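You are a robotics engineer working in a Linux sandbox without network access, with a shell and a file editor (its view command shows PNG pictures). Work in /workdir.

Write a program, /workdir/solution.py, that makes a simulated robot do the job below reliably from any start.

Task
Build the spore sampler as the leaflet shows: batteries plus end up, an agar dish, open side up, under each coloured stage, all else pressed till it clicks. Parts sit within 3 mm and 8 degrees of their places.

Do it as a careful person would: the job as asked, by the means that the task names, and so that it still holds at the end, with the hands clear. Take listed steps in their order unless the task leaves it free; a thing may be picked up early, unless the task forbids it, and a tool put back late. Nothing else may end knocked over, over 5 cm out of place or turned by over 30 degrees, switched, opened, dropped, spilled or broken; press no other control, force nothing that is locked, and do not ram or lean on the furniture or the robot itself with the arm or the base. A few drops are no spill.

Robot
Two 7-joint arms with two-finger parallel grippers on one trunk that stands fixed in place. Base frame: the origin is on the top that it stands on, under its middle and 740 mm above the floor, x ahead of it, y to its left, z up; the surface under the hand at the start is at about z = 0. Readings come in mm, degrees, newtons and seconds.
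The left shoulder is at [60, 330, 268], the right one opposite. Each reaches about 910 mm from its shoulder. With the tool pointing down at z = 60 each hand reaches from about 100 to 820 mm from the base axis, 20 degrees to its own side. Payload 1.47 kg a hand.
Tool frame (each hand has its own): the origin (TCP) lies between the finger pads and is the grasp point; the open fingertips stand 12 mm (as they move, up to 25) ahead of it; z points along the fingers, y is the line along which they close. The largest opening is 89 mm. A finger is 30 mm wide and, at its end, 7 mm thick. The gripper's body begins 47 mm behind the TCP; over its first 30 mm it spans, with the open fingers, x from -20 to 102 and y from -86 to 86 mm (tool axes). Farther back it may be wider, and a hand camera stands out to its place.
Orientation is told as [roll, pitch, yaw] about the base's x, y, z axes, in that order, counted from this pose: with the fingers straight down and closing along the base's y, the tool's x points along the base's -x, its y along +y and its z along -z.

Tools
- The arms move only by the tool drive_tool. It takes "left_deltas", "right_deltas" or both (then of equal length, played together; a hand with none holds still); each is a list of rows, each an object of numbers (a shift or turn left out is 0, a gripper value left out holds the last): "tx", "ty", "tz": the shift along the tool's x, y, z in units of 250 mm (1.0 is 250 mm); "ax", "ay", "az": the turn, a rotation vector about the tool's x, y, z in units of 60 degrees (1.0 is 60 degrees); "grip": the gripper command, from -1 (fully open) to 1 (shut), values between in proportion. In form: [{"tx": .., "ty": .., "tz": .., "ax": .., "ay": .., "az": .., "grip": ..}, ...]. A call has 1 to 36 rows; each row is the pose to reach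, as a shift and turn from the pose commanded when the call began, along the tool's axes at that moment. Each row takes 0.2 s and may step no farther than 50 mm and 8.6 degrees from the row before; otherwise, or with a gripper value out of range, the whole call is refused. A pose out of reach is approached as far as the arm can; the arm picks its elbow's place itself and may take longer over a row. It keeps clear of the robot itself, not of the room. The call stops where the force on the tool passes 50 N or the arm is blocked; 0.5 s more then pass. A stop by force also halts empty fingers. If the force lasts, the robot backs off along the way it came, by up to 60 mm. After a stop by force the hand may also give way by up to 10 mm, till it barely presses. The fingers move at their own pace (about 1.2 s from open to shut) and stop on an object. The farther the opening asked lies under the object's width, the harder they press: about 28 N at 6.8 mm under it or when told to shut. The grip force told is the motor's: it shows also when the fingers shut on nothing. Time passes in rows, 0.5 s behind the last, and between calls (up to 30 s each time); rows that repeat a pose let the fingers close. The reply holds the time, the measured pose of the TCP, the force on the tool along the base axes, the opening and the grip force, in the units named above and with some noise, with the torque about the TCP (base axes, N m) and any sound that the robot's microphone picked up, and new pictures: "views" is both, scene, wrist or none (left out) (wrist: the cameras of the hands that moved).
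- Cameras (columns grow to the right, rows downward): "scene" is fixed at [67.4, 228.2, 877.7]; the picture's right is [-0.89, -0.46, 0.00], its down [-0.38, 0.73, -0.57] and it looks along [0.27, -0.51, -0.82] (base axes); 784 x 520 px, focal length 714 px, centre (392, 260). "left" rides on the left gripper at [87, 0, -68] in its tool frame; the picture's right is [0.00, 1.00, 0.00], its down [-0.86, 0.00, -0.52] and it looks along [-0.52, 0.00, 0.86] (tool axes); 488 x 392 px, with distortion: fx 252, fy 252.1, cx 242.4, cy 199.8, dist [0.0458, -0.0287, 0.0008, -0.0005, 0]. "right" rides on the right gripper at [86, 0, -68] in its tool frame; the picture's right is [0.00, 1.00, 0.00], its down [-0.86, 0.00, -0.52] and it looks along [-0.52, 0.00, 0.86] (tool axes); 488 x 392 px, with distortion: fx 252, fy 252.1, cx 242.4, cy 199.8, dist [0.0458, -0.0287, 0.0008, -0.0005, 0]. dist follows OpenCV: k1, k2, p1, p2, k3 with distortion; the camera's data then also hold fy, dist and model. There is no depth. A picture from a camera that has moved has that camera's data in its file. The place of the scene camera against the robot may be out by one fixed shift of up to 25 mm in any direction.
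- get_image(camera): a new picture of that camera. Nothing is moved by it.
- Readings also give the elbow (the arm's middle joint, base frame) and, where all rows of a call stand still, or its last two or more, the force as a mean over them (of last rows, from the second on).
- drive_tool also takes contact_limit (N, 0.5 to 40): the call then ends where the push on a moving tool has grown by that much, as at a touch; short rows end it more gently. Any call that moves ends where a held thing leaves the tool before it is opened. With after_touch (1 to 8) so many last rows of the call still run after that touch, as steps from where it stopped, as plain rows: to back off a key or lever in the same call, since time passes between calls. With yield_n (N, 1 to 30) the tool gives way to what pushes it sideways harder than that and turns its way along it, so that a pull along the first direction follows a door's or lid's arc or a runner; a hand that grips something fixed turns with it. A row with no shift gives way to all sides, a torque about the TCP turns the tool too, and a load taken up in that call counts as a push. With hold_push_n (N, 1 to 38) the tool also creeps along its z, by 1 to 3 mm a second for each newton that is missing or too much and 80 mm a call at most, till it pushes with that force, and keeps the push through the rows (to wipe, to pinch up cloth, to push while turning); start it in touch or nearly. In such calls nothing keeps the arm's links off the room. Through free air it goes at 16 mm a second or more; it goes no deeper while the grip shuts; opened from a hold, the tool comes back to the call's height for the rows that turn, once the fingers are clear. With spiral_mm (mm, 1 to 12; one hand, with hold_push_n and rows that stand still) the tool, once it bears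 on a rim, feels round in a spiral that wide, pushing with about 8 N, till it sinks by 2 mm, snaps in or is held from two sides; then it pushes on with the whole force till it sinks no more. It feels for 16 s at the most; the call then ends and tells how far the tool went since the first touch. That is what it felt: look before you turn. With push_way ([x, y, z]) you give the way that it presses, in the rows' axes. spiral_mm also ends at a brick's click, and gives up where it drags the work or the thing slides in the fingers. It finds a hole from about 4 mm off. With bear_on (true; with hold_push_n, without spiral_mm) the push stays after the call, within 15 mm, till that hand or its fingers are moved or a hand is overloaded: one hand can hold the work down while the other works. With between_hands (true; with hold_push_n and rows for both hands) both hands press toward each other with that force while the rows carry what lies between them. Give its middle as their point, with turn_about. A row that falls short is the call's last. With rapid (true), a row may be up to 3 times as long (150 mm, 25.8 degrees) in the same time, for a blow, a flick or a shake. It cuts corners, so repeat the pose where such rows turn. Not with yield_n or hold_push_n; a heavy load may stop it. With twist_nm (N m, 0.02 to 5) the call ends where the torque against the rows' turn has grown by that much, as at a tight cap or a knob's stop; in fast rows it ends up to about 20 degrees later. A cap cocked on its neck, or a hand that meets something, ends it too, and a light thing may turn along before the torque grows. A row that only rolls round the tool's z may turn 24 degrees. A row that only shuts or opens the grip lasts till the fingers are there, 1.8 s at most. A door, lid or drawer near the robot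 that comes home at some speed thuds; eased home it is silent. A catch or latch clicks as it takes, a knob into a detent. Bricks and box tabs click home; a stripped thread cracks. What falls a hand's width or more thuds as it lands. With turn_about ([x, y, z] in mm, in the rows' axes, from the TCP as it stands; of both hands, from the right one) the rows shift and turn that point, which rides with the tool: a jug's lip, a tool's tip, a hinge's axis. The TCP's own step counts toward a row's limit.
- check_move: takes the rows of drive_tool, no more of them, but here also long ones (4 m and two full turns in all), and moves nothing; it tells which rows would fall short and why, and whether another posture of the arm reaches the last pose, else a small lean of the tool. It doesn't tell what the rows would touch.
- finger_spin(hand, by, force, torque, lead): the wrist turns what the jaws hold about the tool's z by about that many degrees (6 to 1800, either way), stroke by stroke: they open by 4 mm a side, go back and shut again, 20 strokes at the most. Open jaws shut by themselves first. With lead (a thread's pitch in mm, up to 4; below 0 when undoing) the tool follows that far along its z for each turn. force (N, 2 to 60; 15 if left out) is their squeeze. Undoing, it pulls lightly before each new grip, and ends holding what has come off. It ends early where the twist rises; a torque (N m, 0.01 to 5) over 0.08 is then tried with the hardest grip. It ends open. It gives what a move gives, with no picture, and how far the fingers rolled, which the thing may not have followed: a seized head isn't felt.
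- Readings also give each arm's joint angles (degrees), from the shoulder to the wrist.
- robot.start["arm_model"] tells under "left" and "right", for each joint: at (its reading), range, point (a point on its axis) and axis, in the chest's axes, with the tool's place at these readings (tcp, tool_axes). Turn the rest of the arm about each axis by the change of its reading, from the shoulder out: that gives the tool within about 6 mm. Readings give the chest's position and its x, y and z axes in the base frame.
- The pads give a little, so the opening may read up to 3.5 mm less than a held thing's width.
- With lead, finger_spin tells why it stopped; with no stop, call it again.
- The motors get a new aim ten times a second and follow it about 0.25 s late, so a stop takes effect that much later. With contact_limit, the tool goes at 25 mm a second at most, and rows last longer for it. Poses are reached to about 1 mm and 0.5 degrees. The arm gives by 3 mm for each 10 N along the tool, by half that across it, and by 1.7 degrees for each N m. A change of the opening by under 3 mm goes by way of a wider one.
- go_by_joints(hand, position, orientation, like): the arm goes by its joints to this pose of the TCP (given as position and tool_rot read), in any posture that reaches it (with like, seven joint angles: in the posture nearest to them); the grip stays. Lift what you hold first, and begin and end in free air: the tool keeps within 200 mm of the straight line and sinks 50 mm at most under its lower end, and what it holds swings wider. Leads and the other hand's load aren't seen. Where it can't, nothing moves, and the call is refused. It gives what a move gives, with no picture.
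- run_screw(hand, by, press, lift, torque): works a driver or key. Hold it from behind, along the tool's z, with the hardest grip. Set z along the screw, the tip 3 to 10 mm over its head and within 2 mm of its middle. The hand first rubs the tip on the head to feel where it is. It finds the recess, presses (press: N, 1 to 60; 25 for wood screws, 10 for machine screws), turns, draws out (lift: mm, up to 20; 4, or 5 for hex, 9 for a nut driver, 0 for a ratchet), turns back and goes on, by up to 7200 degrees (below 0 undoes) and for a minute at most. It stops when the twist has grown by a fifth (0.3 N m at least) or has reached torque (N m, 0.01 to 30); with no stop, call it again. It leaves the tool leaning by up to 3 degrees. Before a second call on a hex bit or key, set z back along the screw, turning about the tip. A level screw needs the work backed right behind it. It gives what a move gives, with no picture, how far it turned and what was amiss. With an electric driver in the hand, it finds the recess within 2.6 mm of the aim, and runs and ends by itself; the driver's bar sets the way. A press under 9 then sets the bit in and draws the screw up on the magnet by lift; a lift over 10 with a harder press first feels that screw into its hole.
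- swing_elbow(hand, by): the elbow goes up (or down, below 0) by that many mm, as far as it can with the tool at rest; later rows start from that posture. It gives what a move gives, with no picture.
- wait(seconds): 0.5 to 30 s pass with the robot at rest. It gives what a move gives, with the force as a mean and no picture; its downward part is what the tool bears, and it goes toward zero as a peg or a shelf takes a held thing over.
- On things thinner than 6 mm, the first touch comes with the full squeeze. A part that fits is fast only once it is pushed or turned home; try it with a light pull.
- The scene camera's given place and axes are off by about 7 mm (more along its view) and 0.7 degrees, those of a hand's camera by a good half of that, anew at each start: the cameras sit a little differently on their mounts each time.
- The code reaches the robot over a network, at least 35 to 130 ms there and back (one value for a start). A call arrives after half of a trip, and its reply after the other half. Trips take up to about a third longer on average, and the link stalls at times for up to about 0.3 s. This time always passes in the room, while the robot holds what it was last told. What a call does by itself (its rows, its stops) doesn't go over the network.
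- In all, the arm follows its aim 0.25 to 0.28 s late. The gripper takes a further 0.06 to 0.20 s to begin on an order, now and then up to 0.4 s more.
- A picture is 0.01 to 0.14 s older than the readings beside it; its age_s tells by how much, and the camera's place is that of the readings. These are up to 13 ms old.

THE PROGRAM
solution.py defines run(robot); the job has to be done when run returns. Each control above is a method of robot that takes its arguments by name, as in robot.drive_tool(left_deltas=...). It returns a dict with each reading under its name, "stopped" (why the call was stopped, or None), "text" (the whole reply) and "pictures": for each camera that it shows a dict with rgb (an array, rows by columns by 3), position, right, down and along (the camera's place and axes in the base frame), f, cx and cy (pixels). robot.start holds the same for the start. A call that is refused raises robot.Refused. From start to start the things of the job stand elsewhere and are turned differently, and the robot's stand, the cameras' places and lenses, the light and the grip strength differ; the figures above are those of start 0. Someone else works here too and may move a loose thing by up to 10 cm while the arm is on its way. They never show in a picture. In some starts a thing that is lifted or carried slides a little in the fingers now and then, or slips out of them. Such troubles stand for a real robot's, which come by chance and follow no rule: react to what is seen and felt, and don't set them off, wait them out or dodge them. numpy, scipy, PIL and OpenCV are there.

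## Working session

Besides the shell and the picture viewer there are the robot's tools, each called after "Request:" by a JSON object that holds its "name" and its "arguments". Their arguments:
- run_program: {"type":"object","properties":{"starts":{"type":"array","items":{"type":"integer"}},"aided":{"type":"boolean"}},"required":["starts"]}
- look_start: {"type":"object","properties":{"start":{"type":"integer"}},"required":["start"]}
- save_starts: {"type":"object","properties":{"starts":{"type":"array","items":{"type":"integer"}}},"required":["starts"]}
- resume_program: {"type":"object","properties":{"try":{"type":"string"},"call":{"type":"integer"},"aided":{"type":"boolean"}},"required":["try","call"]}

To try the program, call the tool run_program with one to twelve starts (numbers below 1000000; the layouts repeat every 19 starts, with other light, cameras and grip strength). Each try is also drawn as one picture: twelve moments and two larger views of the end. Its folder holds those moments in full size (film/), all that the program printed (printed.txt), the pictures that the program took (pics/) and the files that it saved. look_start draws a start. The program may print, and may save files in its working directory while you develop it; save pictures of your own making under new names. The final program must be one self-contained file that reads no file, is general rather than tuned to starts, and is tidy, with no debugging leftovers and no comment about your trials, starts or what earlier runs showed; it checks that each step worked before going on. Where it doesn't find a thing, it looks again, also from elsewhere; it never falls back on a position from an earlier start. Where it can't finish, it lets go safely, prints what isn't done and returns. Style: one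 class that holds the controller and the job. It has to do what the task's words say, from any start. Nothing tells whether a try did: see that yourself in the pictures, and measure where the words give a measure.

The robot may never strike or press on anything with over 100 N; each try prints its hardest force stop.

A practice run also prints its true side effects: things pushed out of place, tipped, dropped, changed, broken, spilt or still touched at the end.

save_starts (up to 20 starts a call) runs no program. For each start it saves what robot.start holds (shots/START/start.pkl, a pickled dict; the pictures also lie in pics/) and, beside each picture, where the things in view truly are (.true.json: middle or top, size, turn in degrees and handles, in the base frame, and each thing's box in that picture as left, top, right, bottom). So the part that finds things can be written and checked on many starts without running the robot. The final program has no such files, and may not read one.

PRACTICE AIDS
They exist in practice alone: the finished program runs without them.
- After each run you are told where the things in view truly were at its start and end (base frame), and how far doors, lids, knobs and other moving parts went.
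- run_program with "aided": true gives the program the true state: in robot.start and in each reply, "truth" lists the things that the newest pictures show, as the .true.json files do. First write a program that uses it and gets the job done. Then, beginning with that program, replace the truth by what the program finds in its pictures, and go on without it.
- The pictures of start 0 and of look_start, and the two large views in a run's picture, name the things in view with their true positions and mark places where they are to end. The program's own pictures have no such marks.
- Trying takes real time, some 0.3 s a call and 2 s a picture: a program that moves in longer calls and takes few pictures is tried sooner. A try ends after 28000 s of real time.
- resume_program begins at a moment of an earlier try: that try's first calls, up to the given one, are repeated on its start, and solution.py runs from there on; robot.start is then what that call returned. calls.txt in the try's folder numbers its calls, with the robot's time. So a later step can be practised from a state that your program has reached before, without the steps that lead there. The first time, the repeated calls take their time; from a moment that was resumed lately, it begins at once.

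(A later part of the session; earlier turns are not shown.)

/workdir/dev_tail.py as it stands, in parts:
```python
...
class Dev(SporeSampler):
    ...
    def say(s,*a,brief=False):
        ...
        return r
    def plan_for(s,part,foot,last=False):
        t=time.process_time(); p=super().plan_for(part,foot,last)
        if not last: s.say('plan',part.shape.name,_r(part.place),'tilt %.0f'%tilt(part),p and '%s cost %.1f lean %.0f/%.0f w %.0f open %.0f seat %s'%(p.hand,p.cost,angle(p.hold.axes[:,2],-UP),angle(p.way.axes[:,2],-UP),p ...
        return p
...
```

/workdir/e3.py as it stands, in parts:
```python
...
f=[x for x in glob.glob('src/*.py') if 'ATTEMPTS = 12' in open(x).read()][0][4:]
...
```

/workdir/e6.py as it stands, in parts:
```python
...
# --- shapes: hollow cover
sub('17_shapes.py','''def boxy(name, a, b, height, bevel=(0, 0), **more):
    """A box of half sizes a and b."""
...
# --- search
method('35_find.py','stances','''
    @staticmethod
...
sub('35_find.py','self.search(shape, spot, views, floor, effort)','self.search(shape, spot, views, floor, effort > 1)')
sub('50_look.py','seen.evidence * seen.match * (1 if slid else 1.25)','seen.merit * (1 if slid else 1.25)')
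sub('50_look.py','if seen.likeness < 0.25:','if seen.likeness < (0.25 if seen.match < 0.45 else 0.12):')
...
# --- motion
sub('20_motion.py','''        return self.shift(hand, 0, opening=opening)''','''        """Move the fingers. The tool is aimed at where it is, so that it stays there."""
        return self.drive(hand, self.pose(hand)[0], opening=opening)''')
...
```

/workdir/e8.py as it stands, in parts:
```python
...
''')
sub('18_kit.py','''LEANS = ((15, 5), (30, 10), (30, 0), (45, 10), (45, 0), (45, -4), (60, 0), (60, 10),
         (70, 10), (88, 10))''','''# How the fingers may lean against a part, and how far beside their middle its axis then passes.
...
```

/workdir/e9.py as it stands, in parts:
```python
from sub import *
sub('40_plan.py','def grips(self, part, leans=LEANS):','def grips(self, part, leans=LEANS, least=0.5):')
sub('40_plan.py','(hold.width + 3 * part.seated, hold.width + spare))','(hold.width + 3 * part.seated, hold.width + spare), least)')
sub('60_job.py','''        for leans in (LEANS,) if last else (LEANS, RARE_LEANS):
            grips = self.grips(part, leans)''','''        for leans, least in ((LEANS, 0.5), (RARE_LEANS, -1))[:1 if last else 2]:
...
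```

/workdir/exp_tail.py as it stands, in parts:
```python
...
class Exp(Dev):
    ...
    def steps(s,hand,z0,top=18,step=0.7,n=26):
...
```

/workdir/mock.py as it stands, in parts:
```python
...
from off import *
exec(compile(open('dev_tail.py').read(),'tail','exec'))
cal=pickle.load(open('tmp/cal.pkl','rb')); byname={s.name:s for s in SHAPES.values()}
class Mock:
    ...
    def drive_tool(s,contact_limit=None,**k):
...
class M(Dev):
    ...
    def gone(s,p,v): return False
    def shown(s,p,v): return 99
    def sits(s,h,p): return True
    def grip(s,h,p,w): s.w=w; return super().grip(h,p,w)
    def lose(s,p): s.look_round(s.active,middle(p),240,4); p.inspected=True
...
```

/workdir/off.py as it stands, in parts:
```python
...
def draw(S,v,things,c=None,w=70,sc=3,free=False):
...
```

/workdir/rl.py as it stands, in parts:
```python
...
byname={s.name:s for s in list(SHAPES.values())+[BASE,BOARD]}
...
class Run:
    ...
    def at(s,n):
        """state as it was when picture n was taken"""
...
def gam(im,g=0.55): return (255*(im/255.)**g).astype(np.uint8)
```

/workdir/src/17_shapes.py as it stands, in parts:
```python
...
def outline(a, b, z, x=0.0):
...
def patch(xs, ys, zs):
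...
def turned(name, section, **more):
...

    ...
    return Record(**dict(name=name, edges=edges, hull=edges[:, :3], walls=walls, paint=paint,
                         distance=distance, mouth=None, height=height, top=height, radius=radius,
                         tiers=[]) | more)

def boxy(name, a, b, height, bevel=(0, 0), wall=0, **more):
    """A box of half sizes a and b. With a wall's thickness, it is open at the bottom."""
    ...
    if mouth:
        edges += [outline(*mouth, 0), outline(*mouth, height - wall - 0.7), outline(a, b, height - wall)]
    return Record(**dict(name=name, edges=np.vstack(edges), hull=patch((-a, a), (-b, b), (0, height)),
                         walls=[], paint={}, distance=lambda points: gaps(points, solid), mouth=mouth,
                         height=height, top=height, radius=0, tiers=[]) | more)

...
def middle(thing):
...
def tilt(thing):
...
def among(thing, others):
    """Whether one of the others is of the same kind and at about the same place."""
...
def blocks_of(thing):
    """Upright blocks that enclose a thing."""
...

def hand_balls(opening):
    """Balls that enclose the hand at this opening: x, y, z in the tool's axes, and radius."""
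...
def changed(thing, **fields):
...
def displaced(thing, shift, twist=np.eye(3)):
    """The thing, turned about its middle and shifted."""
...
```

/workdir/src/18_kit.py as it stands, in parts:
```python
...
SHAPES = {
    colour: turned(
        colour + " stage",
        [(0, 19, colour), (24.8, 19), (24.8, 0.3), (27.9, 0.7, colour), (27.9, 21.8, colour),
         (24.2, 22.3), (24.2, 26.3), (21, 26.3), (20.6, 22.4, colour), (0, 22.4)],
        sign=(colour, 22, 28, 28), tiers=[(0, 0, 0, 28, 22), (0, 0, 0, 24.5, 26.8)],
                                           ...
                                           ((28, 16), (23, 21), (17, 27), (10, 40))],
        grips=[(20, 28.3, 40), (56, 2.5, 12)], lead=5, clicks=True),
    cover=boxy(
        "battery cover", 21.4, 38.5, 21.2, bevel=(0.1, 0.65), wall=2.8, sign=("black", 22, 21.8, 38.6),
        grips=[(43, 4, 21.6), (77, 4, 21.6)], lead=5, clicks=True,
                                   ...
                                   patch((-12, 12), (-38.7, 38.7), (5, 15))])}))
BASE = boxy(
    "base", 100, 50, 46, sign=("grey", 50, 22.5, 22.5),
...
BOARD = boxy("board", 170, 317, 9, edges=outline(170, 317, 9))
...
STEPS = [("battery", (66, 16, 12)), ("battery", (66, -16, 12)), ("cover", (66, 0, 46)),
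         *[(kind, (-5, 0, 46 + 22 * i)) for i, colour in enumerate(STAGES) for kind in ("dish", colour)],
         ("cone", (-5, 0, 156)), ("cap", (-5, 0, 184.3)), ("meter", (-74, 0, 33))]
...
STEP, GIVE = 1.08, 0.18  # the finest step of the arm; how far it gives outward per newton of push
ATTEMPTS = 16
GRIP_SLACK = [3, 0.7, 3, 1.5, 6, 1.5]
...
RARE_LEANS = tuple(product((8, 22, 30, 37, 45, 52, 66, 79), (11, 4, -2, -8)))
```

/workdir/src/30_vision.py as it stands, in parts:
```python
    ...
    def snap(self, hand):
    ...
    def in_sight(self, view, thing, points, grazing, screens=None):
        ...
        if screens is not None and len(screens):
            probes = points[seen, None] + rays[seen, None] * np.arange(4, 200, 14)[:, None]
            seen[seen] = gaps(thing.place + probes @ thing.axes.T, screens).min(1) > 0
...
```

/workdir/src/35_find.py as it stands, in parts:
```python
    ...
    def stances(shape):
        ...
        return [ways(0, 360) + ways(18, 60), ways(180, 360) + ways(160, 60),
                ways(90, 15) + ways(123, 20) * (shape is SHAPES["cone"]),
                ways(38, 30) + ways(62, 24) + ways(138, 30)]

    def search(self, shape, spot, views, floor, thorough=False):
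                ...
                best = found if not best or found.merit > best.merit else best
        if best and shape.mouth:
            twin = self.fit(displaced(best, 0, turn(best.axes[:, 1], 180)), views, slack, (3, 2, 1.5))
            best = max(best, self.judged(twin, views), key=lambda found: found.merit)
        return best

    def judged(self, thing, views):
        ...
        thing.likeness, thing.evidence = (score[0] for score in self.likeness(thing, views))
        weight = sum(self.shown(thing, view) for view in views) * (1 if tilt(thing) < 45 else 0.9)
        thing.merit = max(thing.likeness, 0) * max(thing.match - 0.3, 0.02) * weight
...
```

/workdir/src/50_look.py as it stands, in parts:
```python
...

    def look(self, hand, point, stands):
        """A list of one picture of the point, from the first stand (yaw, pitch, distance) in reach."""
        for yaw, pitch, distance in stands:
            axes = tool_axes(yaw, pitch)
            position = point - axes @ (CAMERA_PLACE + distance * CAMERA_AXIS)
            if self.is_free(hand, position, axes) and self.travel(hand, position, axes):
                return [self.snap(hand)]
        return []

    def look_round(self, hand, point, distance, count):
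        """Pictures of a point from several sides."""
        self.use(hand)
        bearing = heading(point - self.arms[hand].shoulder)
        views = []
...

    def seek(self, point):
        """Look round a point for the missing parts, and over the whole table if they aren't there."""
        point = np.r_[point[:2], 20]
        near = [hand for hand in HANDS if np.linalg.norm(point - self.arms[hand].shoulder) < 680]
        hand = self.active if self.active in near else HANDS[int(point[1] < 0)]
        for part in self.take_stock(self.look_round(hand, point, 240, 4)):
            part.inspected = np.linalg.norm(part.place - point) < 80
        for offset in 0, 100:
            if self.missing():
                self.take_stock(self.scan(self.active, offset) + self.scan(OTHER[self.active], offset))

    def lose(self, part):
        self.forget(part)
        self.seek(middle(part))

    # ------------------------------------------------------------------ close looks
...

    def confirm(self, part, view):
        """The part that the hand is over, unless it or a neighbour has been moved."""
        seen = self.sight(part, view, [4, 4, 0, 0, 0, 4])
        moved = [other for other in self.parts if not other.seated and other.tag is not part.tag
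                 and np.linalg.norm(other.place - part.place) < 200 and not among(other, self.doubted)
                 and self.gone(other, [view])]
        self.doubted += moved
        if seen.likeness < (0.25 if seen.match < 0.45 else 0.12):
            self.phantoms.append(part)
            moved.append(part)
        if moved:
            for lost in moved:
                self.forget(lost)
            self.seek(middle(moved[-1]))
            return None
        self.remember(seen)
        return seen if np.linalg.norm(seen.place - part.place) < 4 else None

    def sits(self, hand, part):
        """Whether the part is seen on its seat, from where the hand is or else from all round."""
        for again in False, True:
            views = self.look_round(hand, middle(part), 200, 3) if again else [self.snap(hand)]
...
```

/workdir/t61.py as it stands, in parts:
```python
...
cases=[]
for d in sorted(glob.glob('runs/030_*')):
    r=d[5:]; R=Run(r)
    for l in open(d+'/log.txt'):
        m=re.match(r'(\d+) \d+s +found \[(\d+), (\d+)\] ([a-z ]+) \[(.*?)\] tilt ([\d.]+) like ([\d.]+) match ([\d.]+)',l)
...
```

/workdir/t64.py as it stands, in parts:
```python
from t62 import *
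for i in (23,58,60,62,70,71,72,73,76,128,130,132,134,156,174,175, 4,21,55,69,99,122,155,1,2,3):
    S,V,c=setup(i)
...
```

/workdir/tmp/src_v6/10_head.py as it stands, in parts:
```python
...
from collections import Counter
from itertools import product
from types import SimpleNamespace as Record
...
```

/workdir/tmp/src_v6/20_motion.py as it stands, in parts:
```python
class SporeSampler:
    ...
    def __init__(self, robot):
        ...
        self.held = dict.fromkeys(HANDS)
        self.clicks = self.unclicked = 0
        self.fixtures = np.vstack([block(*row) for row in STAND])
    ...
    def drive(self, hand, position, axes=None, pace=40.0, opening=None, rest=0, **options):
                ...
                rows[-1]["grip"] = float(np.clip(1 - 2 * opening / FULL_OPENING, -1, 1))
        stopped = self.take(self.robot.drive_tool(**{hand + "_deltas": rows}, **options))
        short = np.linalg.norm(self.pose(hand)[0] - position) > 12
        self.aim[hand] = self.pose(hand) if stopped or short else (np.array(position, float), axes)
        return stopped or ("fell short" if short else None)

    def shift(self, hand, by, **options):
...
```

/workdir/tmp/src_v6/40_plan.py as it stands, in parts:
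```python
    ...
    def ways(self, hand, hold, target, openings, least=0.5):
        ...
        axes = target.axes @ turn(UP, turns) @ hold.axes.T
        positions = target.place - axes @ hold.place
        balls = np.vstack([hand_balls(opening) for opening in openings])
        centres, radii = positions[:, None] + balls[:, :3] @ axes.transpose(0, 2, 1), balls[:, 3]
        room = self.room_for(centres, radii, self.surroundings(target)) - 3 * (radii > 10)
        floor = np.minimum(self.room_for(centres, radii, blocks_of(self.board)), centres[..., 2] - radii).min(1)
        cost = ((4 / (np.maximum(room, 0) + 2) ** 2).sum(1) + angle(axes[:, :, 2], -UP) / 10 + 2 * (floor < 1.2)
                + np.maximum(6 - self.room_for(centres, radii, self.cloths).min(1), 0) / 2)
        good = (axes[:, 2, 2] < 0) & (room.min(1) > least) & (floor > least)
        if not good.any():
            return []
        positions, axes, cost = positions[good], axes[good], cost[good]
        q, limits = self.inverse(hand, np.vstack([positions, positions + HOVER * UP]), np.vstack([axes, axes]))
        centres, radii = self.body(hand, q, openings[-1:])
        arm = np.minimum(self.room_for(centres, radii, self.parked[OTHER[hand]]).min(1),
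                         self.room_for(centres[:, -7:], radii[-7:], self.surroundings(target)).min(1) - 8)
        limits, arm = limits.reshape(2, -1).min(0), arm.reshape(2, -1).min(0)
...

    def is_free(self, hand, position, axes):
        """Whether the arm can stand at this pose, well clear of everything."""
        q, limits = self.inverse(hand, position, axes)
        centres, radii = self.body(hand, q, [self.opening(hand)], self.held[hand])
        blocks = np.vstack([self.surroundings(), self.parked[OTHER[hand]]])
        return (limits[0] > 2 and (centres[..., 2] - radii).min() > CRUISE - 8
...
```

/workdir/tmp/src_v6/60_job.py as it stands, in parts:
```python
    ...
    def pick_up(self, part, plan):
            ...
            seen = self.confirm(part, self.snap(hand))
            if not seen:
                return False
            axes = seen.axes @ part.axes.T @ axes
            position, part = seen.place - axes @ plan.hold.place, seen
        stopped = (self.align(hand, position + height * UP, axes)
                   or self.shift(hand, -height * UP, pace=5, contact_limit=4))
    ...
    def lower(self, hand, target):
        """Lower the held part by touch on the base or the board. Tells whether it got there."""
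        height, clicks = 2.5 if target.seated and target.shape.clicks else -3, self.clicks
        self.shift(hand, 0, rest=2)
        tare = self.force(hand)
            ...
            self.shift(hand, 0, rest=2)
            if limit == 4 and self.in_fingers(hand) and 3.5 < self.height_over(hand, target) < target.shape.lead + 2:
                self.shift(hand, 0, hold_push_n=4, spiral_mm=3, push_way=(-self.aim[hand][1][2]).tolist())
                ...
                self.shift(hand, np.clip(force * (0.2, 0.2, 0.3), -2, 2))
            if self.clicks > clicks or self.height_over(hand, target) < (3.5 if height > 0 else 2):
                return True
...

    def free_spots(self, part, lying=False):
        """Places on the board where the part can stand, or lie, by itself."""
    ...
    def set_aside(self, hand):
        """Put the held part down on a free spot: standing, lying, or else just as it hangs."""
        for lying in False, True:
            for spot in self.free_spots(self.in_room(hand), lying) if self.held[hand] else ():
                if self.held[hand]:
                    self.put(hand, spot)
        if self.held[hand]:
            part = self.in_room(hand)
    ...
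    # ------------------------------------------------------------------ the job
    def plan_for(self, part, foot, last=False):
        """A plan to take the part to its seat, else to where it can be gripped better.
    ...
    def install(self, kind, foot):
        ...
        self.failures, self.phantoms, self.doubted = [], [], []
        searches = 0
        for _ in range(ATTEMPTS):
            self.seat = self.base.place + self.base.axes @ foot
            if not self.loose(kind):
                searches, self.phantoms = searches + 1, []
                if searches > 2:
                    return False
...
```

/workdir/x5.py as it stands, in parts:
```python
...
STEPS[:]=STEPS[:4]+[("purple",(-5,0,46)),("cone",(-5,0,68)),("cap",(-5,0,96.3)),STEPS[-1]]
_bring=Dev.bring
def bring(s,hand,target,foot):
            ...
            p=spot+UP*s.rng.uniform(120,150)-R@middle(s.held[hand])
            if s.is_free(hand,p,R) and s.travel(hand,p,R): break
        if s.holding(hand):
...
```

View /workdir/tmp/a.png

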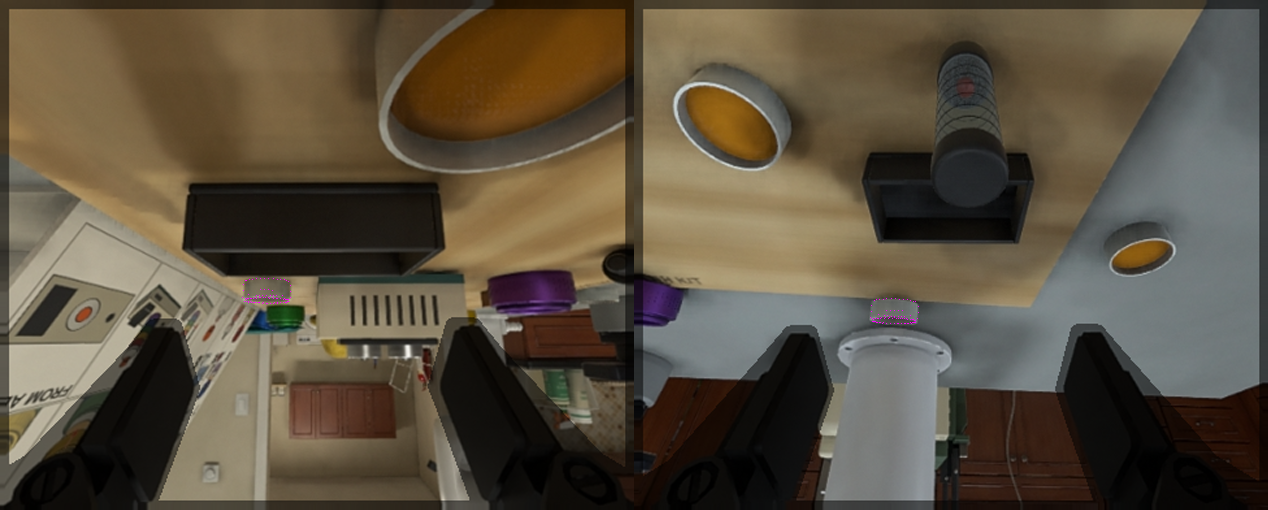

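```bash
cd /workdir && python3 - <<'E'
from sub import *
# shapes: the angle that a thing lies at, and how clearly it shows
sub('17_shapes.py','''radius=radius,
                         tiers=[]) | more)''','''radius=radius,
                         tiers=[], lies_at=90, clarity=0.26) | more)''')
sub('17_shapes.py','''height=height, top=height, radius=0, tiers=[]) | more)''','''height=height, top=height, radius=0, tiers=[], lies_at=90, clarity=0.3) | more)''')
sub('18_kit.py','''grips=[(20, 28.3, 40), (56, 2.5, 12)], lead=5, clicks=True),''','''grips=[(20, 28.3, 40), (56, 2.5, 12)], lead=5, clicks=True, lies_at=123.5, clarity=0.18),''')
sub('35_find.py','''ways(90, 15) + ways(123, 20) * (shape is SHAPES["cone"]),''','''ways(shape.lies_at, 15),''')
sub('35_find.py','''ways(38, 30) + ways(62, 24) + ways(138, 30)]''','''ways(38, 30) + ways(62, 24) + ways(228 - shape.lies_at, 30)]''')
sub('17_shapes.py','def hand_balls(','@lru_cache\ndef hand_balls(')
sub('10_head.py','from itertools import product','from functools import lru_cache\nfrom itertools import product')
sub('18_kit.py','ATTEMPTS = 16','ATTEMPTS = 24')
sub('30_vision.py','np.arange(4, 200, 14)','np.arange(4, 170, 11)')
method('50_look.py','look','''
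    def look(self, hand, point, stands):
        """A list of one picture of the point, from the first stand (yaw, pitch, distance) in reach."""
        opening = self.opening(hand) if self.held[hand] else FULL_OPENING
        for yaw, pitch, distance in stands:
            axes = tool_axes(yaw, pitch)
            position = point - axes @ (CAMERA_PLACE + distance * CAMERA_AXIS)
            if self.is_free(hand, position, axes, opening) and self.travel(hand, position, axes):
                if self.opening(hand) < opening - 5 and not self.held[hand]:
                    self.set_opening(hand, opening)
                return [self.snap(hand)]
        return []
''')
sub('40_plan.py','''def is_free(self, hand, position, axes):''','''def is_free(self, hand, position, axes, opening):''')
sub('40_plan.py','''        centres, radii = self.body(hand, q, [self.opening(hand)], self.held[hand])
        blocks = np.vstack([self.surroundings(), self.parked''','''        centres, radii = self.body(hand, q, [self.opening(hand), opening], self.held[hand])
        blocks = np.vstack([self.surroundings(), self.parked''')
method('50_look.py','gone','''
    def in_view(self, part, view, share):
        """Whether the picture should show this share of a part's edges."""
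        return self.shown(part, view) > max(30, share * len(self.edges_seen(view, part)[0]))

    def gone(self, part, views):
        """Whether the pictures show the whole place of a part from above, and no such part there."""
        rays = [(view, self.camera(view)[0] - part.place) for view in self.best_views(views, middle(part), 2)]
        views = [view for view, ray in rays
                 if np.linalg.norm(ray) < 420 and angle(ray, UP) < 62 and self.in_view(part, view, 0.85)]
        shifts = patch(*[np.arange(-3, 3.1, 1.5)] * 2, 0)
        return bool(views) and max(self.likeness(part, [view], shifts)[0].max() for view in views) < 0.15
''')
method('50_look.py','seek','''
    def seek(self, point):
        """Look round a point for the missing parts, and over the whole table if they aren't there."""
        point = np.r_[point[:2], 20]
        near = [hand for hand in HANDS if np.linalg.norm(point - self.arms[hand].shoulder) < 680]
        hand = self.active if self.active in near else HANDS[int(point[1] < 0)]
        for part in self.take_stock(self.look_round(hand, point, 240, 4)):
            part.inspected = np.linalg.norm(middle(part) - point) < 80
            if part.inspected and part.likeness * part.match < part.shape.clarity and not self.searches:
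                self.forget(part)
                self.phantoms.append(part)
        for offset in 0, 100:
            if self.missing():
                self.take_stock(self.scan(self.active, offset) + self.scan(OTHER[self.active], offset))
''')
sub('20_motion.py','self.clicks = self.unclicked = 0','self.clicks = self.unclicked = self.searches = 0')
method('50_look.py','confirm','''
    def confirm(self, part, view):
        """The part that the hand is over, unless it or a neighbour has been moved."""
        moved = [other for other in self.parts if not other.seated and other.tag is not part.tag
                 and np.linalg.norm(other.place - part.place) < 200 and not among(other, self.doubted)
                 and self.gone(other, [view])]
        self.doubted += moved
        seen = part
        if self.in_view(part, view, 0.35):
            seen = self.sight(part, view, [4, 4, 0, 0, 0, 4])
            if seen.likeness < (0.25 if seen.match < 0.45 else 0.12):
                self.phantoms.append(part)
                moved.append(part)
        if moved:
            for lost in moved:
                self.forget(lost)
            self.seek(middle(moved[-1]))
            return None
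        self.remember(seen)
        return seen if np.linalg.norm(seen.place - part.place) < 4 else None
''')
sub('60_job.py','''            if not seen:
                return False
''','''            if not seen:
                if sum(among(part, [phantom]) for phantom in self.phantoms) > 1:
                    self.failures.append((hand, position, axes))
                return False
''')
sub('60_job.py','''self.height_over(hand, target) < (3.5 if height > 0 else 2):''','''self.height_over(hand, target) < near:''')
sub('60_job.py','''        height, clicks = 2.5 if target.seated and target.shape.clicks else -3, self.clicks
''','''        height, near = (-3, 4.5) if not target.seated else (2.5, 3.5) if target.shape.clicks else (-3, 2)
        clicks = self.clicks
''')
sub('60_job.py','''if limit == 4 and self.in_fingers(hand) and 3.5 < self.height_over(hand, target) < target.shape.lead + 2:''','''stuck = target.seated and 3.5 < self.height_over(hand, target) < target.shape.lead + 2
            if limit == 4 and stuck and self.in_fingers(hand):''')
method('60_job.py','free_spots','''
    def free_spots(self, part, lean=0):
        """Places on the board where the part can rest by itself, with its axis at this lean."""
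        spots = patch(np.arange(-120, 121, 30), np.arange(-270, 271, 30), BOARD.height)
        spots = self.board.place + spots @ self.board.axes.T
        room = gaps(spots + 5 * UP, np.vstack([self.surroundings(part), self.cloths]))
        cost = np.linalg.norm(spots - part.place, axis=1) / 10 - np.minimum(room, 80)
        if part.hand:
            cost += np.abs(np.linalg.norm(spots - self.arms[part.hand].shoulder, axis=1) - 500) ** 2 / 1000
        chosen = []
        for i in np.argsort(cost):
            if room[i] > 45 and all(np.linalg.norm(spots[i] - spot) > 50 for spot in chosen):
                chosen.append(spots[i])
        yaws = np.arange(0, 360, 360 if part.shape.radius and lean % 180 == 0 else 90)
        stances = turn(UP, yaws) @ turn((0, 1, 0), lean)
        offsets = [axes[:, 2] * (-1, -1, 0) * part.shape.height / 2 - UP * (part.shape.hull @ axes[2]).min()
                   for axes in stances]
        return [changed(part, place=spot + offset, axes=axes, hand=None, seated=False, inspected=True)
                for spot in chosen[:6] for axes, offset in zip(stances, offsets)]
''')
sub('60_job.py','''        for lying in False, True:
            for spot in self.free_spots(self.in_room(hand), lying) if self.held[hand] else ():
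                if self.held[hand]:
                    self.put(hand, spot)
''','''        part = self.held[hand] and self.in_room(hand)
        for spot in self.free_spots(part) + self.free_spots(part, part.shape.lies_at) if part else ():
            if self.held[hand]:
                self.put(hand, changed(spot, inspected=False))
''')
method('60_job.py','plan_for','''
    def plan_upright(self, part, grips, foot):
        """A plan to take the part to its seat or, if the hand would lean far there, to stand it up first."""
        seat = [self.seat_for(part, foot)]
        steep = [grip for grip in grips if tilt(grip.hold) > 145 or part.shape is SHAPES["meter"]]
        return (self.plan_move(steep, seat)
                or tilt(part) > 45 and self.plan_move(grips, self.free_spots(part))
                or self.plan_move(grips, seat) or self.plan_move(grips, self.free_spots(part)))

    def plan_for(self, part, foot):
        """A plan to take the part to its seat, else to where it can be gripped better.

        A part that can't be set upright in one move is laid on its side first, or moved into the open.
        """
        for leans, least in (LEANS, 0.5), (RARE_LEANS, -1):
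            grips = self.grips(part, leans, least)
            plan = self.plan_upright(part, grips, foot)
            if plan:
                return plan
            for spot in self.free_spots(part, part.shape.lies_at) if tilt(part) > 45 else ():
                move = self.plan_move(grips, [spot])
                if move and self.plan_upright(spot, self.grips(spot), foot):
                    return move
                plan = plan or move
            if not plan and tilt(part) > 135:
                spots = [spot for spot in self.free_spots(part, 180) if not among(spot, [part])]
                plan = self.plan_move(grips, spots)
            if plan:
                return plan
        return None
''')
sub('60_job.py','''        searches = 0
''','''        self.searches = 0
''')
sub('60_job.py','''searches, self.phantoms = searches + 1, []
                if searches > 2:''','''self.searches, self.phantoms = self.searches + 1, []
                if self.searches > 2:''')
sub('40_plan.py','''        positions = target.place - axes @ hold.place
        balls = np.vstack([hand_balls(opening) for opening in openings])
        centres, radii = positions[:, None] + balls[:, :3] @ axes.transpose(0, 2, 1), balls[:, 3]
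        room = self.room_for(centres, radii, self.surroundings(target)) - 3 * (radii > 10)
        floor = np.minimum(self.room_for(centres, radii, blocks_of(self.board)), centres[..., 2] - radii).min(1)
        cost = ((4 / (np.maximum(room, 0) + 2) ** 2).sum(1) + angle(axes[:, :, 2], -UP) / 10 + 2 * (floor < 1.2)
                + np.maximum(6 - self.room_for(centres, radii, self.cloths).min(1), 0) / 2)
        good = (axes[:, 2, 2] < 0) & (room.min(1) > least) & (floor > least)
        if not good.any():
''','''        positions = target.place - axes @ hold.place
        balls = np.vstack([hand_balls(opening) for opening in openings])
        centres, radii = positions[:, None] + balls[:, :3] @ axes.transpose(0, 2, 1), balls[:, 3]
        floor = np.minimum(gaps(centres, blocks_of(self.board)), centres[..., 2]) - radii
        good = (axes[:, 2, 2] < 0) & (floor.min(1) > least)
        if not good.any():
            return []
        positions, axes, centres, floor = positions[good], axes[good], centres[good], floor[good].min(1)
        blocks = self.surroundings(target)
        room = self.room_for(centres, radii, blocks) - 3 * (radii > 10)
        cost = ((4 / (np.maximum(room, 0) + 2) ** 2).sum(1) + angle(axes[:, :, 2], -UP) / 10 + 2 * (floor < 1.2)
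                + np.maximum(6 - self.room_for(centres, radii, self.cloths).min(1), 0) / 2)
        good = room.min(1) > least
        if not good.any():
''')
sub('40_plan.py','radii[-7:], self.surroundings(target)).min(1)','radii[-7:], blocks).min(1)')
s=open('dev_tail.py').read()
s=s.replace('def plan_for(s,part,foot,last=False):','def plan_for(s,part,foot):').replace('plan_for(part,foot,last)','plan_for(part,foot)').replace("if not last: s.say('plan'","s.say('plan'")
open('dev_tail.py','w').write(s)
s=open('x5.py').read().replace('s.is_free(hand,p,R)','s.is_free(hand,p,R,w)')
s=s.replace('_bring=Dev.bring','SHAPES["cone"].clicks=SHAPES["cap"].clicks=False\n_bring=Dev.bring'); open('x5.py','w').write(s)
E
cat > t71.py <<'E'
from t62 import *
import cProfile,pstats
def go(i):
    S,V,c=setup(i); p=S.take_stock(V)[-1]; p.inspected=True; kind=[k for k in SHAPES if SHAPES[k] is p.shape][0]
    foot=[f for k,f in STEPS if k==kind][0]; S.seat=S.base.place+S.base.axes@foot; t0=time.process_time(); q=p; steps=[]
    for _ in range(4):
        p=S.plan_for(q,foot); steps.append(p and '%s%.0f(%.0f/%.0f w%.0f)>%s'%(p.hand[0],p.cost,angle(p.hold.axes[:,2],-UP),angle(p.way.axes[:,2],-UP),p.hold.width,'seat' if p.target.seated else '%.0f'%tilt(p.target)))
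        if not p or p.target.seated: break
        q=p.target; S.remember(q)
    print(i,kind,steps,'%.0fs'%(time.process_time()-t0),flush=True)
for i in map(int,sys.argv[1:]): go(i)
E
(python3 t71.py 4 21 17 37 86 156 > tmp/o1 2>&1 & python3 t71.py 109 163 34 25 27 35 49 > tmp/o2 2>&1; wait); cat tmp/o1 tmp/o2
```

```text
4 cover ['l4(180/0 w43)>180', 'r2(180/0 w43)>180', 'l4(180/0 w43)>180', 'r2(180/0 w43)>180'] 6s
21 cover ['r10(180/1 w77)>180', 'l24(150/30 w77)>90', 'r28(30/60 w77)>seat'] 5s
17 battery ['r22(79/14 w26)>90', 'r22(45/45 w26)>0', 'r12(0/0 w26)>seat'] 12s
37 battery ['l16(88/4 w26)>90', 'l21(60/31 w26)>0', 'l11(0/0 w26)>seat'] 7s
86 battery ['l29(90/8 w50)>90', 'r25(60/31 w26)>0', 'l11(0/0 w26)>seat'] 7s
156 cover ['r26(30/60 w77)>seat'] 1s
109 cone ['r36(88/39 w56)>seat'] 1s
163 cone ['l31(88/36 w56)>seat'] 1s
34 cap ['r26(150/30 w27)>90', 'r31(70/20 w27)>0', 'l6(15/15 w27)>seat'] 4s
25 dish ['r21(135/45 w39)>90', 'r26(60/31 w39)>0', 'r7(0/0 w39)>seat'] 5s
27 purple ['l26(135/46 w56)>90', 'r20(30/62 w56)>seat'] 4s
35 meter ['r25(88/8 w19)>seat'] 2s
49 battery ['r25(135/34 w26)>90', 'l22(45/45 w26)>0', 'r13(0/0 w26)>seat'] 11s
```

```bash
cd /workdir && python3 - <<'E'
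from sub import *
method('60_job.py','plan_upright','''
    def plan_upright(self, part, grips, foot):
        """A plan to take the part to its seat, or to stand it up first if it lies and can stand well."""
        seat, spots = [self.seat_for(part, foot)], self.free_spots(part)
        if tilt(part) > 45 and part.shape is not SHAPES["meter"]:
            return self.plan_move(grips, spots) or self.plan_move(grips, seat)
        return self.plan_move(grips, seat) or self.plan_move(grips, spots)
''')
E
cat > t72.py <<'E'
from t62 import *
S,V,c=setup(4); p=S.take_stock(V)[-1]; foot=(66,0,46)
for q in [p]+S.free_spots(p,180)[::4]:
    S.remember(q); g=S.grips(q); print(np.round(q.place),[(x.hand[0],'%.0f'%angle(x.hold.axes[:,2],-UP),x.hold.width) for x in g], len(S.free_spots(q,90)))
print(S.base.place,S.board.place,[(x.shape.name[:6],np.round(x.place[:2]).tolist()) for x in S.parts])
E
python3 t72.py
```

```text
[ 385. -100.   30.] [('r', '180', 43), ('l', '180', 43), ('r', '165', 43), ('r', '165', 43), ('r', '150', 43), ('l', '165', 43), ('r', '150', 43), ('l', '165', 43), ('l', '150', 43), ('l', '150', 43), ('r', '135', 43), ('l', '135', 43), ('r', '135', 43), ('l', '135', 43)] 24
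[ 387. -100.   30.] [('r', '180', 43), ('l', '180', 43), ('r', '165', 43), ('r', '165', 43), ('r', '150', 43), ('r', '150', 43), ('l', '165', 43), ('l', '165', 43), ('l', '150', 43), ('l', '150', 43), ('r', '135', 43), ('l', '135', 43), ('r', '135', 43), ('l', '135', 43)] 24
[ 327. -370.   30.] [('r', '180', 43), ('r', '165', 43), ('l', '165', 43), ('r', '165', 43), ('r', '150', 43), ('r', '150', 43), ('l', '165', 43), ('r', '180', 77), ('r', '150', 43), ('r', '150', 43), ('r', '165', 77), ('l', '150', 43), ('l', '150', 43), ('l', '150', 43), ('r', '150', 77), ('l', '150', 43), ('r', '150', 77), ('r', '135', 43), ('r', '135', 43), ('r', '120', 43)] 24
[ 357. -430.   30.] [('r', '180', 43), ('r', '165', 43), ('r', '165', 43), ('r', '180', 77), ('r', '150', 43), ('r', '150', 43), ('r', '150', 43), ('r', '150', 43), ('r', '165', 77), ('l', '150', 43), ('l', '150', 43), ('r', '135', 43), ('r', '165', 77), ('r', '150', 77), ('r', '150', 77), ('r', '135', 43), ('l', '135', 43), ('r', '150', 77), ('r', '150', 77), ('l', '135', 43), ('r', '120', 43), ('r', '135', 77), ('r', '135', 77)] 24
[477. -10.  30.] [('r', '180', 43), ('l', '180', 43), ('r', '165', 43), ('r', '165', 43), ('l', '165', 43), ('l', '165', 43), ('r', '150', 43), ('r', '150', 43), ('r', '150', 43), ('r', '150', 43), ('l', '150', 43), ('l', '150', 43), ('l', '150', 43), ('l', '150', 43), ('r', '135', 43), ('l', '135', 43), ('r', '135', 43), ('l', '135', 43), ('r', '135', 43), ('r', '135', 43), ('r', '120', 43), ('l', '135', 43), ('l', '120', 43), ('l', '135', 43), ('l', '110', 43)] 24
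[ 237. -370.   30.] [('r', '150', 43), ('r', '150', 43), ('r', '150', 43), ('r', '150', 43), ('r', '165', 77), ('r', '135', 43), ('r', '150', 77), ('r', '150', 77), ('r', '165', 77), ('r', '135', 43), ('l', '120', 43), ('r', '120', 43), ('l', '135', 43), ('l', '135', 43)] 24
[ 357. -490.   30.] [('r', '180', 43), ('r', '165', 43), ('r', '165', 43), ('r', '180', 77), ('r', '150', 43), ('r', '150', 43), ('r', '150', 43), ('r', '150', 43), ('r', '165', 77), ('r', '165', 77), ('r', '135', 43), ('r', '135', 43), ('r', '150', 77), ('r', '150', 77), ('r', '135', 43), ('r', '135', 43), ('r', '150', 77), ('r', '150', 77), ('r', '120', 43), ('l', '135', 43), ('r', '135', 77), ('l', '120', 43), ('r', '135', 77), ('r', '110', 43)] 24
[ 414.69 -245.71    8.19] [ 357.4  -279.62   -0.  ] [('agar d', [421.0, -553.0]), ('agar d', [277.0, -560.0]), ('agar d', [304.0, -667.0]), ('agar d', [134.0, -470.0]), ('agar d', [271.0, -447.0]), ('purple', [207.0, -121.0]), ('blue s', [564.0, 0.0]), ('green ', [483.0, -85.0]), ('yellow', [378.0, 5.0]), ('red st', [294.0, -77.0]), ('inlet ', [276.0, -213.0]), ('dust c', [446.0, -415.0]), ('flow m', [205.0, -40.0]), ('batter', [382.0, -186.0]), ('batter', [413.0, -178.0]), ('batter', [357.0, -490.0])]
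```

```bash
cd /workdir && python3 - <<'E'
from sub import *
sub('60_job.py','''        stances = turn(UP, yaws) @ turn((0, 1, 0), lean)
''','''        pivots = [(0, 1, 0)] if part.shape.radius or lean % 180 == 0 else [(0, 1, 0), (1, 0, 0)]
        stances = np.vstack([turn(UP, yaws) @ turn(pivot, lean) for pivot in pivots])
''')
sub('60_job.py','''if not among(spot, [part])]''','''if np.linalg.norm(spot.place - part.place) > 60]''')
E
cat > t73.py <<'E'
from t62 import *
S,V,c=setup(3); p=S.search(byname[c['name']],c['place'],V,9,True); V=S.best_views(V,middle(p),4)
q=S.judged(S.fit(displaced(p,0,turn(p.axes[:,1],180)),V,[4,4,3,8,8,8],(3,2,1.5)),V)
for x in p,q: print(np.round(middle(x)),'t%.0f l%.2f m%.2f M%.1f'%(tilt(x),x.likeness,x.match,x.merit),[S.shown(x,v) for v in V])
cv2.imwrite('tmp/a.png',np.vstack([np.hstack([gam(draw(S,v,[x],w=55,sc=2.6),0.5) for v in V]) for x in (p,q)])[...,::-1])
E
python3 t71.py 4 21 156 27 & python3 t73.py; wait
```

```text
[ 445. -504.   26.] t173 l0.63 m0.71 M117.4 [np.int64(206), np.int64(145), np.int64(153)]
[ 445. -503.   28.] t10 l0.68 m0.83 M109.1 [np.int64(129), np.int64(85), np.int64(88)]
4 cover ['r20(135/45 w43)>90', 'r20(30/60 w43)>0', 'r6(0/0 w43)>seat'] 4s
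21 cover ['r18(135/46 w43)>90', 'r18(45/45 w43)>0', 'l13(15/15 w43)>seat'] 5s
156 cover ['r25(30/60 w77)>0', 'r12(15/15 w43)>seat'] 3s
27 purple ['l26(135/46 w56)>90', 'l16(45/45 w56)>0', 'l5(0/0 w56)>seat'] 5s
```

View /workdir/tmp/a.png

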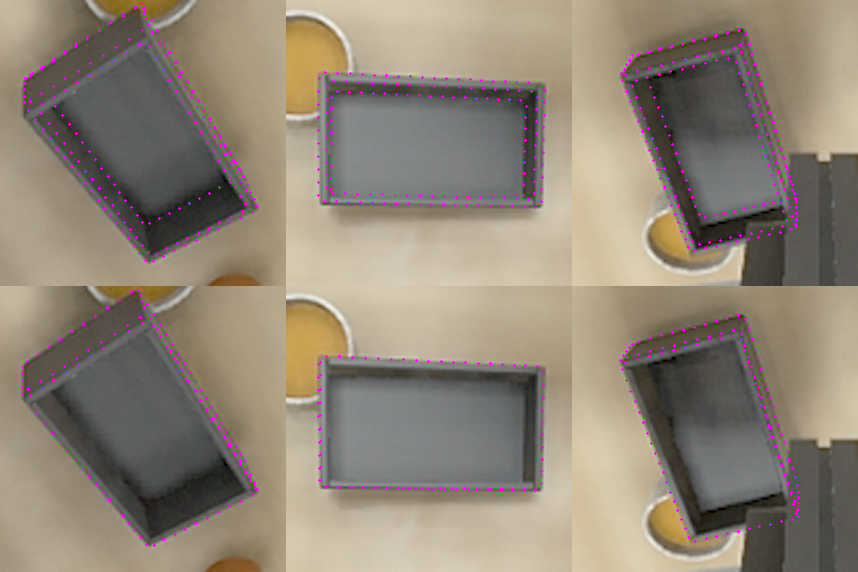

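```bash
cd /workdir && python3 - <<'E'
from sub import *
sub('17_shapes.py',', outline(a, b, height - wall)]',']')
sub('35_find.py',''' * (1 if tilt(thing) < 45 else 0.9)''','')
E
sed -i 's/(23,58,60,62,70,71,72,73,76,128,130,132,134,156,174,175, 4,21,55,69,99,122,155,1,2,3)/(23,58,70,71,72,76,128,130,132,156,174, 4,99,2,3)/' t64.py; mkdir -p tmp/parts_old && cp tmp/parts*.pkl tmp/parts_old/; (python3 t64.py > tmp/o1 2>&1; python3 t15.py 14 15 16 17 18 >> tmp/o1 2>&1) & timeout 570 python3 t15.py 0 1 2 3 4 5 6 7 8 9 10 11 12 13 > tmp/o2 2>&1; wait; cat tmp/o1 tmp/o2
```

```text
23 t90 h90 l0.76 m0.79 M139.1 | t91 h-90 l0.71 m0.73 M113.7
58 t90 h-180 l0.77 m0.75 M141.3 | t90 h1 l0.74 m0.77 M139.0
70 t89 h90 l0.77 m0.73 M128.6 | t91 h-90 l0.73 m0.69 M111.7
71 t90 h90 l0.76 m0.68 M97.7 | t90 h-90 l0.72 m0.65 M84.3
72 t90 h-90 l0.77 m0.74 M127.1 | t89 h90 l0.74 m0.72 M115.8
76 t89 h-0 l0.79 m0.75 M131.6 | t90 h180 l0.77 m0.78 M120.5
128 t90 h112 l0.73 m0.74 M90.6 | t90 h-67 l0.66 m0.65 M72.7
130 t89 h90 l0.76 m0.70 M117.0 | t91 h-90 l0.70 m0.67 M103.9
132 t89 h-0 l0.77 m0.83 M158.3 | t91 h180 l0.73 m0.81 M135.4
156 t90 h90 l0.80 m0.75 M130.3 | t90 h-90 l0.73 m0.68 M107.6
174 t90 h-45 l0.69 m0.78 M102.1 | t90 h135 l0.71 m0.77 M100.9
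4 t180 h-113 l0.67 m0.82 M224.5 | t1 h168 l0.68 m0.87 M113.4
99 t180 h27 l0.68 m0.76 M142.4 | t1 h78 l0.72 m0.80 M88.2
2 t9 h171 l0.71 m0.90 M136.9 | t169 h14 l0.44 m0.41 M28.9
3 t173 h-111 l0.63 m0.68 M109.6 | t10 h78 l0.72 m0.91 M115.1
L14 38s parts 16
L15 32s parts 16
L16 33s parts 16
L17 31s parts 16
L18 51s parts 16 | battery l0.36 m0.70
L0 35s parts 16
L1 59s parts 16
L2 56s parts 16 | battery l0.40 m0.69
L3 34s parts 16
L4 76s parts 16 | battery l0.36 m0.91 | meter l0.39 m0.94
L5 49s parts 16 | cover l0.49 m0.56[!8mm tilt 7/7 @[156.0, -32.0, 16.0]]
L6 54s parts 16 | meter l0.38 m0.85
L7 32s parts 16
L8 31s parts 16
L9 34s parts 16
L10 33s parts 16
L11 57s parts 16 | battery l0.40 m0.68
```

```bash
cd /workdir && cat > t74.py <<'E'
"""does the seam bias the fit of the upright cover?"""
from t62 import *
C=byname['battery cover']; seam=changed(C,edges=np.vstack([C.edges,outline(21.4,38.5,18.4)]))
import re
for r in sorted(glob.glob('runs/030_*')):
    R=Run(r[5:]); o=[]
    for l in open(r+'/log.txt'):
        m=re.search(r'(sight|held|gripped) v(\d+) battery cover .*? tilt ([\d.]+)',l)
        if not m or float(m[3])>12: continue
        S,v=R.at(int(m[2])); p=v.held or [p for p in S.parts if p.shape is C][0]
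        sl,fr=(GRIP_SLACK,v.tool[1]) if v.held else ([4,4,0,0,0,4],np.eye(3))
        a,b=[S.judged(S.fit(changed(p,shape=s),[v],sl,(4,3,2,1.5),fr),[v]) for s in (C,seam)]
        o.append('%s%.1f/%.1f'%(m[1][0],np.linalg.norm(middle(a)-middle(b)),np.linalg.norm(turn_between(a.axes,b.axes))))
    print(r[-2:],' '.join(o[:12]))
E
python3 t74.py > tmp/o1 2>&1 & (python3 t15.py 12 13; python3 t62.py 54 68) > tmp/o2 2>&1; wait; cat tmp/o1 tmp/o2
```

```text
57 s0.3/0.0 s0.1/0.1 g0.2/0.1 s0.0/0.1 s0.0/0.0 g0.0/0.0 h0.0/0.0 h0.0/0.0 h0.0/0.0 h0.0/0.0 h0.0/0.0
58 s0.6/0.7 s0.1/0.0 g0.6/2.4 h0.3/0.0 h0.2/0.2 h0.1/0.7 h0.0/0.0 h0.1/0.4 h4.4/1.6 s0.1/0.0 s0.3/0.0 g0.5/1.0
61 
62 s0.0/0.0 s0.0/0.1 g0.0/0.0 h0.0/0.1 h0.0/0.0 h0.0/0.1 h0.0/0.1 h0.6/0.4 h0.0/0.1 h0.0/0.1 h0.0/0.0 h0.0/0.1
63 s0.2/0.1 s0.2/0.1 g0.3/0.4 h0.0/0.0 h0.0/0.0 h0.0/0.0 h0.0/0.0 h0.0/0.0 h0.1/0.2
64 s0.1/0.1 s0.2/0.4 s0.1/0.2 s0.0/0.0 g0.0/0.0
65 s0.0/0.0 s0.0/0.0 g0.0/0.1 s0.2/0.0 s0.1/0.2 g0.0/0.0 h0.2/0.5 h0.0/0.0
66 s0.2/0.0 s0.1/0.0 s0.0/0.0 s0.1/0.0 g0.2/0.2
67 s0.0/0.1 s0.1/0.1 g0.0/0.1 h0.0/0.0 h0.0/0.0 h0.0/0.0 h0.0/0.0 h0.0/0.0 h0.0/0.0 h0.0/0.0 h0.0/0.0 h0.0/0.0
68 s0.1/0.0 s0.2/0.1 g0.0/0.1 s0.0/0.0 s0.1/0.0 g0.1/0.1 h1.9/2.4 h0.0/0.0
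69 s1.5/0.1 s0.1/0.0 g0.5/0.3 h1.5/1.4 h0.0/0.0 h0.0/0.0 h0.0/0.0 h0.0/0.0 h0.2/0.1 h0.0/0.1 h0.0/0.0 s0.0/0.0
70 s0.1/0.0 s0.2/0.0 g0.3/0.3 h0.0/0.4 h1.1/1.8
L12 30s parts 16
L13 48s parts 16
54 cover TNone cover d1 t7 h-174 l0.67 m0.86 4s
68 cover TNone cover d0 t180 h152 l0.72 m0.70 10s
```

```bash
cd /workdir && python3 - <<'E'
from sub import *
sub('35_find.py','''        if best and shape.mouth:
            twin = self.fit(displaced(best, 0, turn(best.axes[:, 1], 180)), views, slack, (3, 2, 1.5))
            best = max(best, self.judged(twin, views), key=lambda found: found.merit)
        return best
''','''        return self.open_side(best, views, slack) if best and shape.mouth else best

    def open_side(self, box, views, slack):
        """The box as it was found or turned over: the seam round its closed side helps to tell."""
        seamed = changed(box, shape=changed(box.shape, edges=np.vstack([box.shape.edges, COVER_SEAM])))
        twins = [self.judged(self.fit(displaced(seamed, 0, twist), views, slack, (3, 2, 1.5)), views)
                 for twist in turn(box.axes[:, 1], np.array([0, 180]))]
        return changed(max(twins, key=lambda twin: twin.merit), shape=box.shape)
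''')
sub('18_kit.py','BASE = boxy(','COVER_SEAM = outline(21.4, 38.5, 18.4)\nBASE = boxy(')
E
(python3 t62.py 3 54 58 174 2 > tmp/o1 2>&1; python3 t15.py 5 >> tmp/o1) & python3 mock.py 4 13 2 > tmp/o2 2>&1; wait; cat tmp/o1 tmp/o2 | cut -c1-150; ./build.sh
```

```text
3 cover TNone cover d2 t170 h-105 l0.69 m0.77 7s
54 cover TNone cover d1 t7 h179 l0.67 m0.88 4s
58 cover TNone cover d11 t90 h-180 l0.71 m0.70 17s
174 cover TNone cover d11 t91 h135 l0.64 m0.79 17s
2 cover TNone cover d2 t8 h-178 l0.72 m0.86 4s
L5 49s parts 16 | cover l0.56 m0.58[!5mm tilt 8/7 @[156.0, -32.0, 16.0]]
L 2 Traceback (most recent call last):
  File "/workdir/mock.py", line 49, in <module>
    t0=time.time(); print('L',L,end=' '); S.build(); print('\n'.join(S.brief)); print('t %.0f calls %d pics %d cpu %.0f'%(S.t,S.ncall,len(S.meta),time
                                          ~~~~~~~^^
  File "sol", line 1651, in build
  File "tail", line 55, in install
  File "sol", line 1635, in install
  File "sol", line 1316, in pick_up
  File "sol", line 1202, in confirm
  File "sol", line 1155, in in_view
  File "sol", line 598, in edges_seen
  File "sol", line 517, in camera
AttributeError: 'types.SimpleNamespace' object has no attribute 'place'
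1786 solution.py
```

```bash
cd /workdir && python3 - <<'E'
from sub import *
sub('20_motion.py','''        stopped = self.take(self.robot.drive_tool(**{hand + "_deltas": rows}, **options))
''','''        try:
            stopped = self.take(self.robot.drive_tool(**{hand + "_deltas": rows}, **options))
        except self.robot.Refused as refusal:
            return str(refusal)
''')
s=open('mock.py').read().replace("    def shown(s,p,v): return 99\n","    def shown(s,p,v): return 99\n    def in_view(s,p,v,k): return True\n"); open('mock.py','w').write(s)
E
python3 mock.py 4 > tmp/o1 2>&1 & python3 mock.py 13 > tmp/o2 2>&1; wait; cat tmp/o1 tmp/o2 | cut -c1-150; ./build.sh; cp -r src tmp/src_v7
```

```text
L 4 The spore sampler is built.
35 156s views [8, 6, 6, 6]
52 188s plan battery [190.0, -297.5, 11.8] tilt 89 left cost 32.4 lean 90/38 w 50 open 62 seat False cpu 3.2
70 218s plan battery [213.5, -221.0, 21.9] tilt 90 left cost 21.4 lean 60/31 w 26 open 38 seat False cpu 1.7
t 699 calls 454 pics 100 cpu 38
L 13 The spore sampler is built.
36 156s views [8, 6, 6, 6]
40 177s plan battery [175.1, 51.1, 12.9] tilt 91 left cost 16.7 lean 88/8 w 26 open 38 seat False cpu 3.3
58 216s plan battery [242.9, -200.4, 21.9] tilt 90 left cost 18.7 lean 45/45 w 26 open 38 seat False cpu 2.0
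t 808 calls 483 pics 107 cpu 44
1789 solution.py
```

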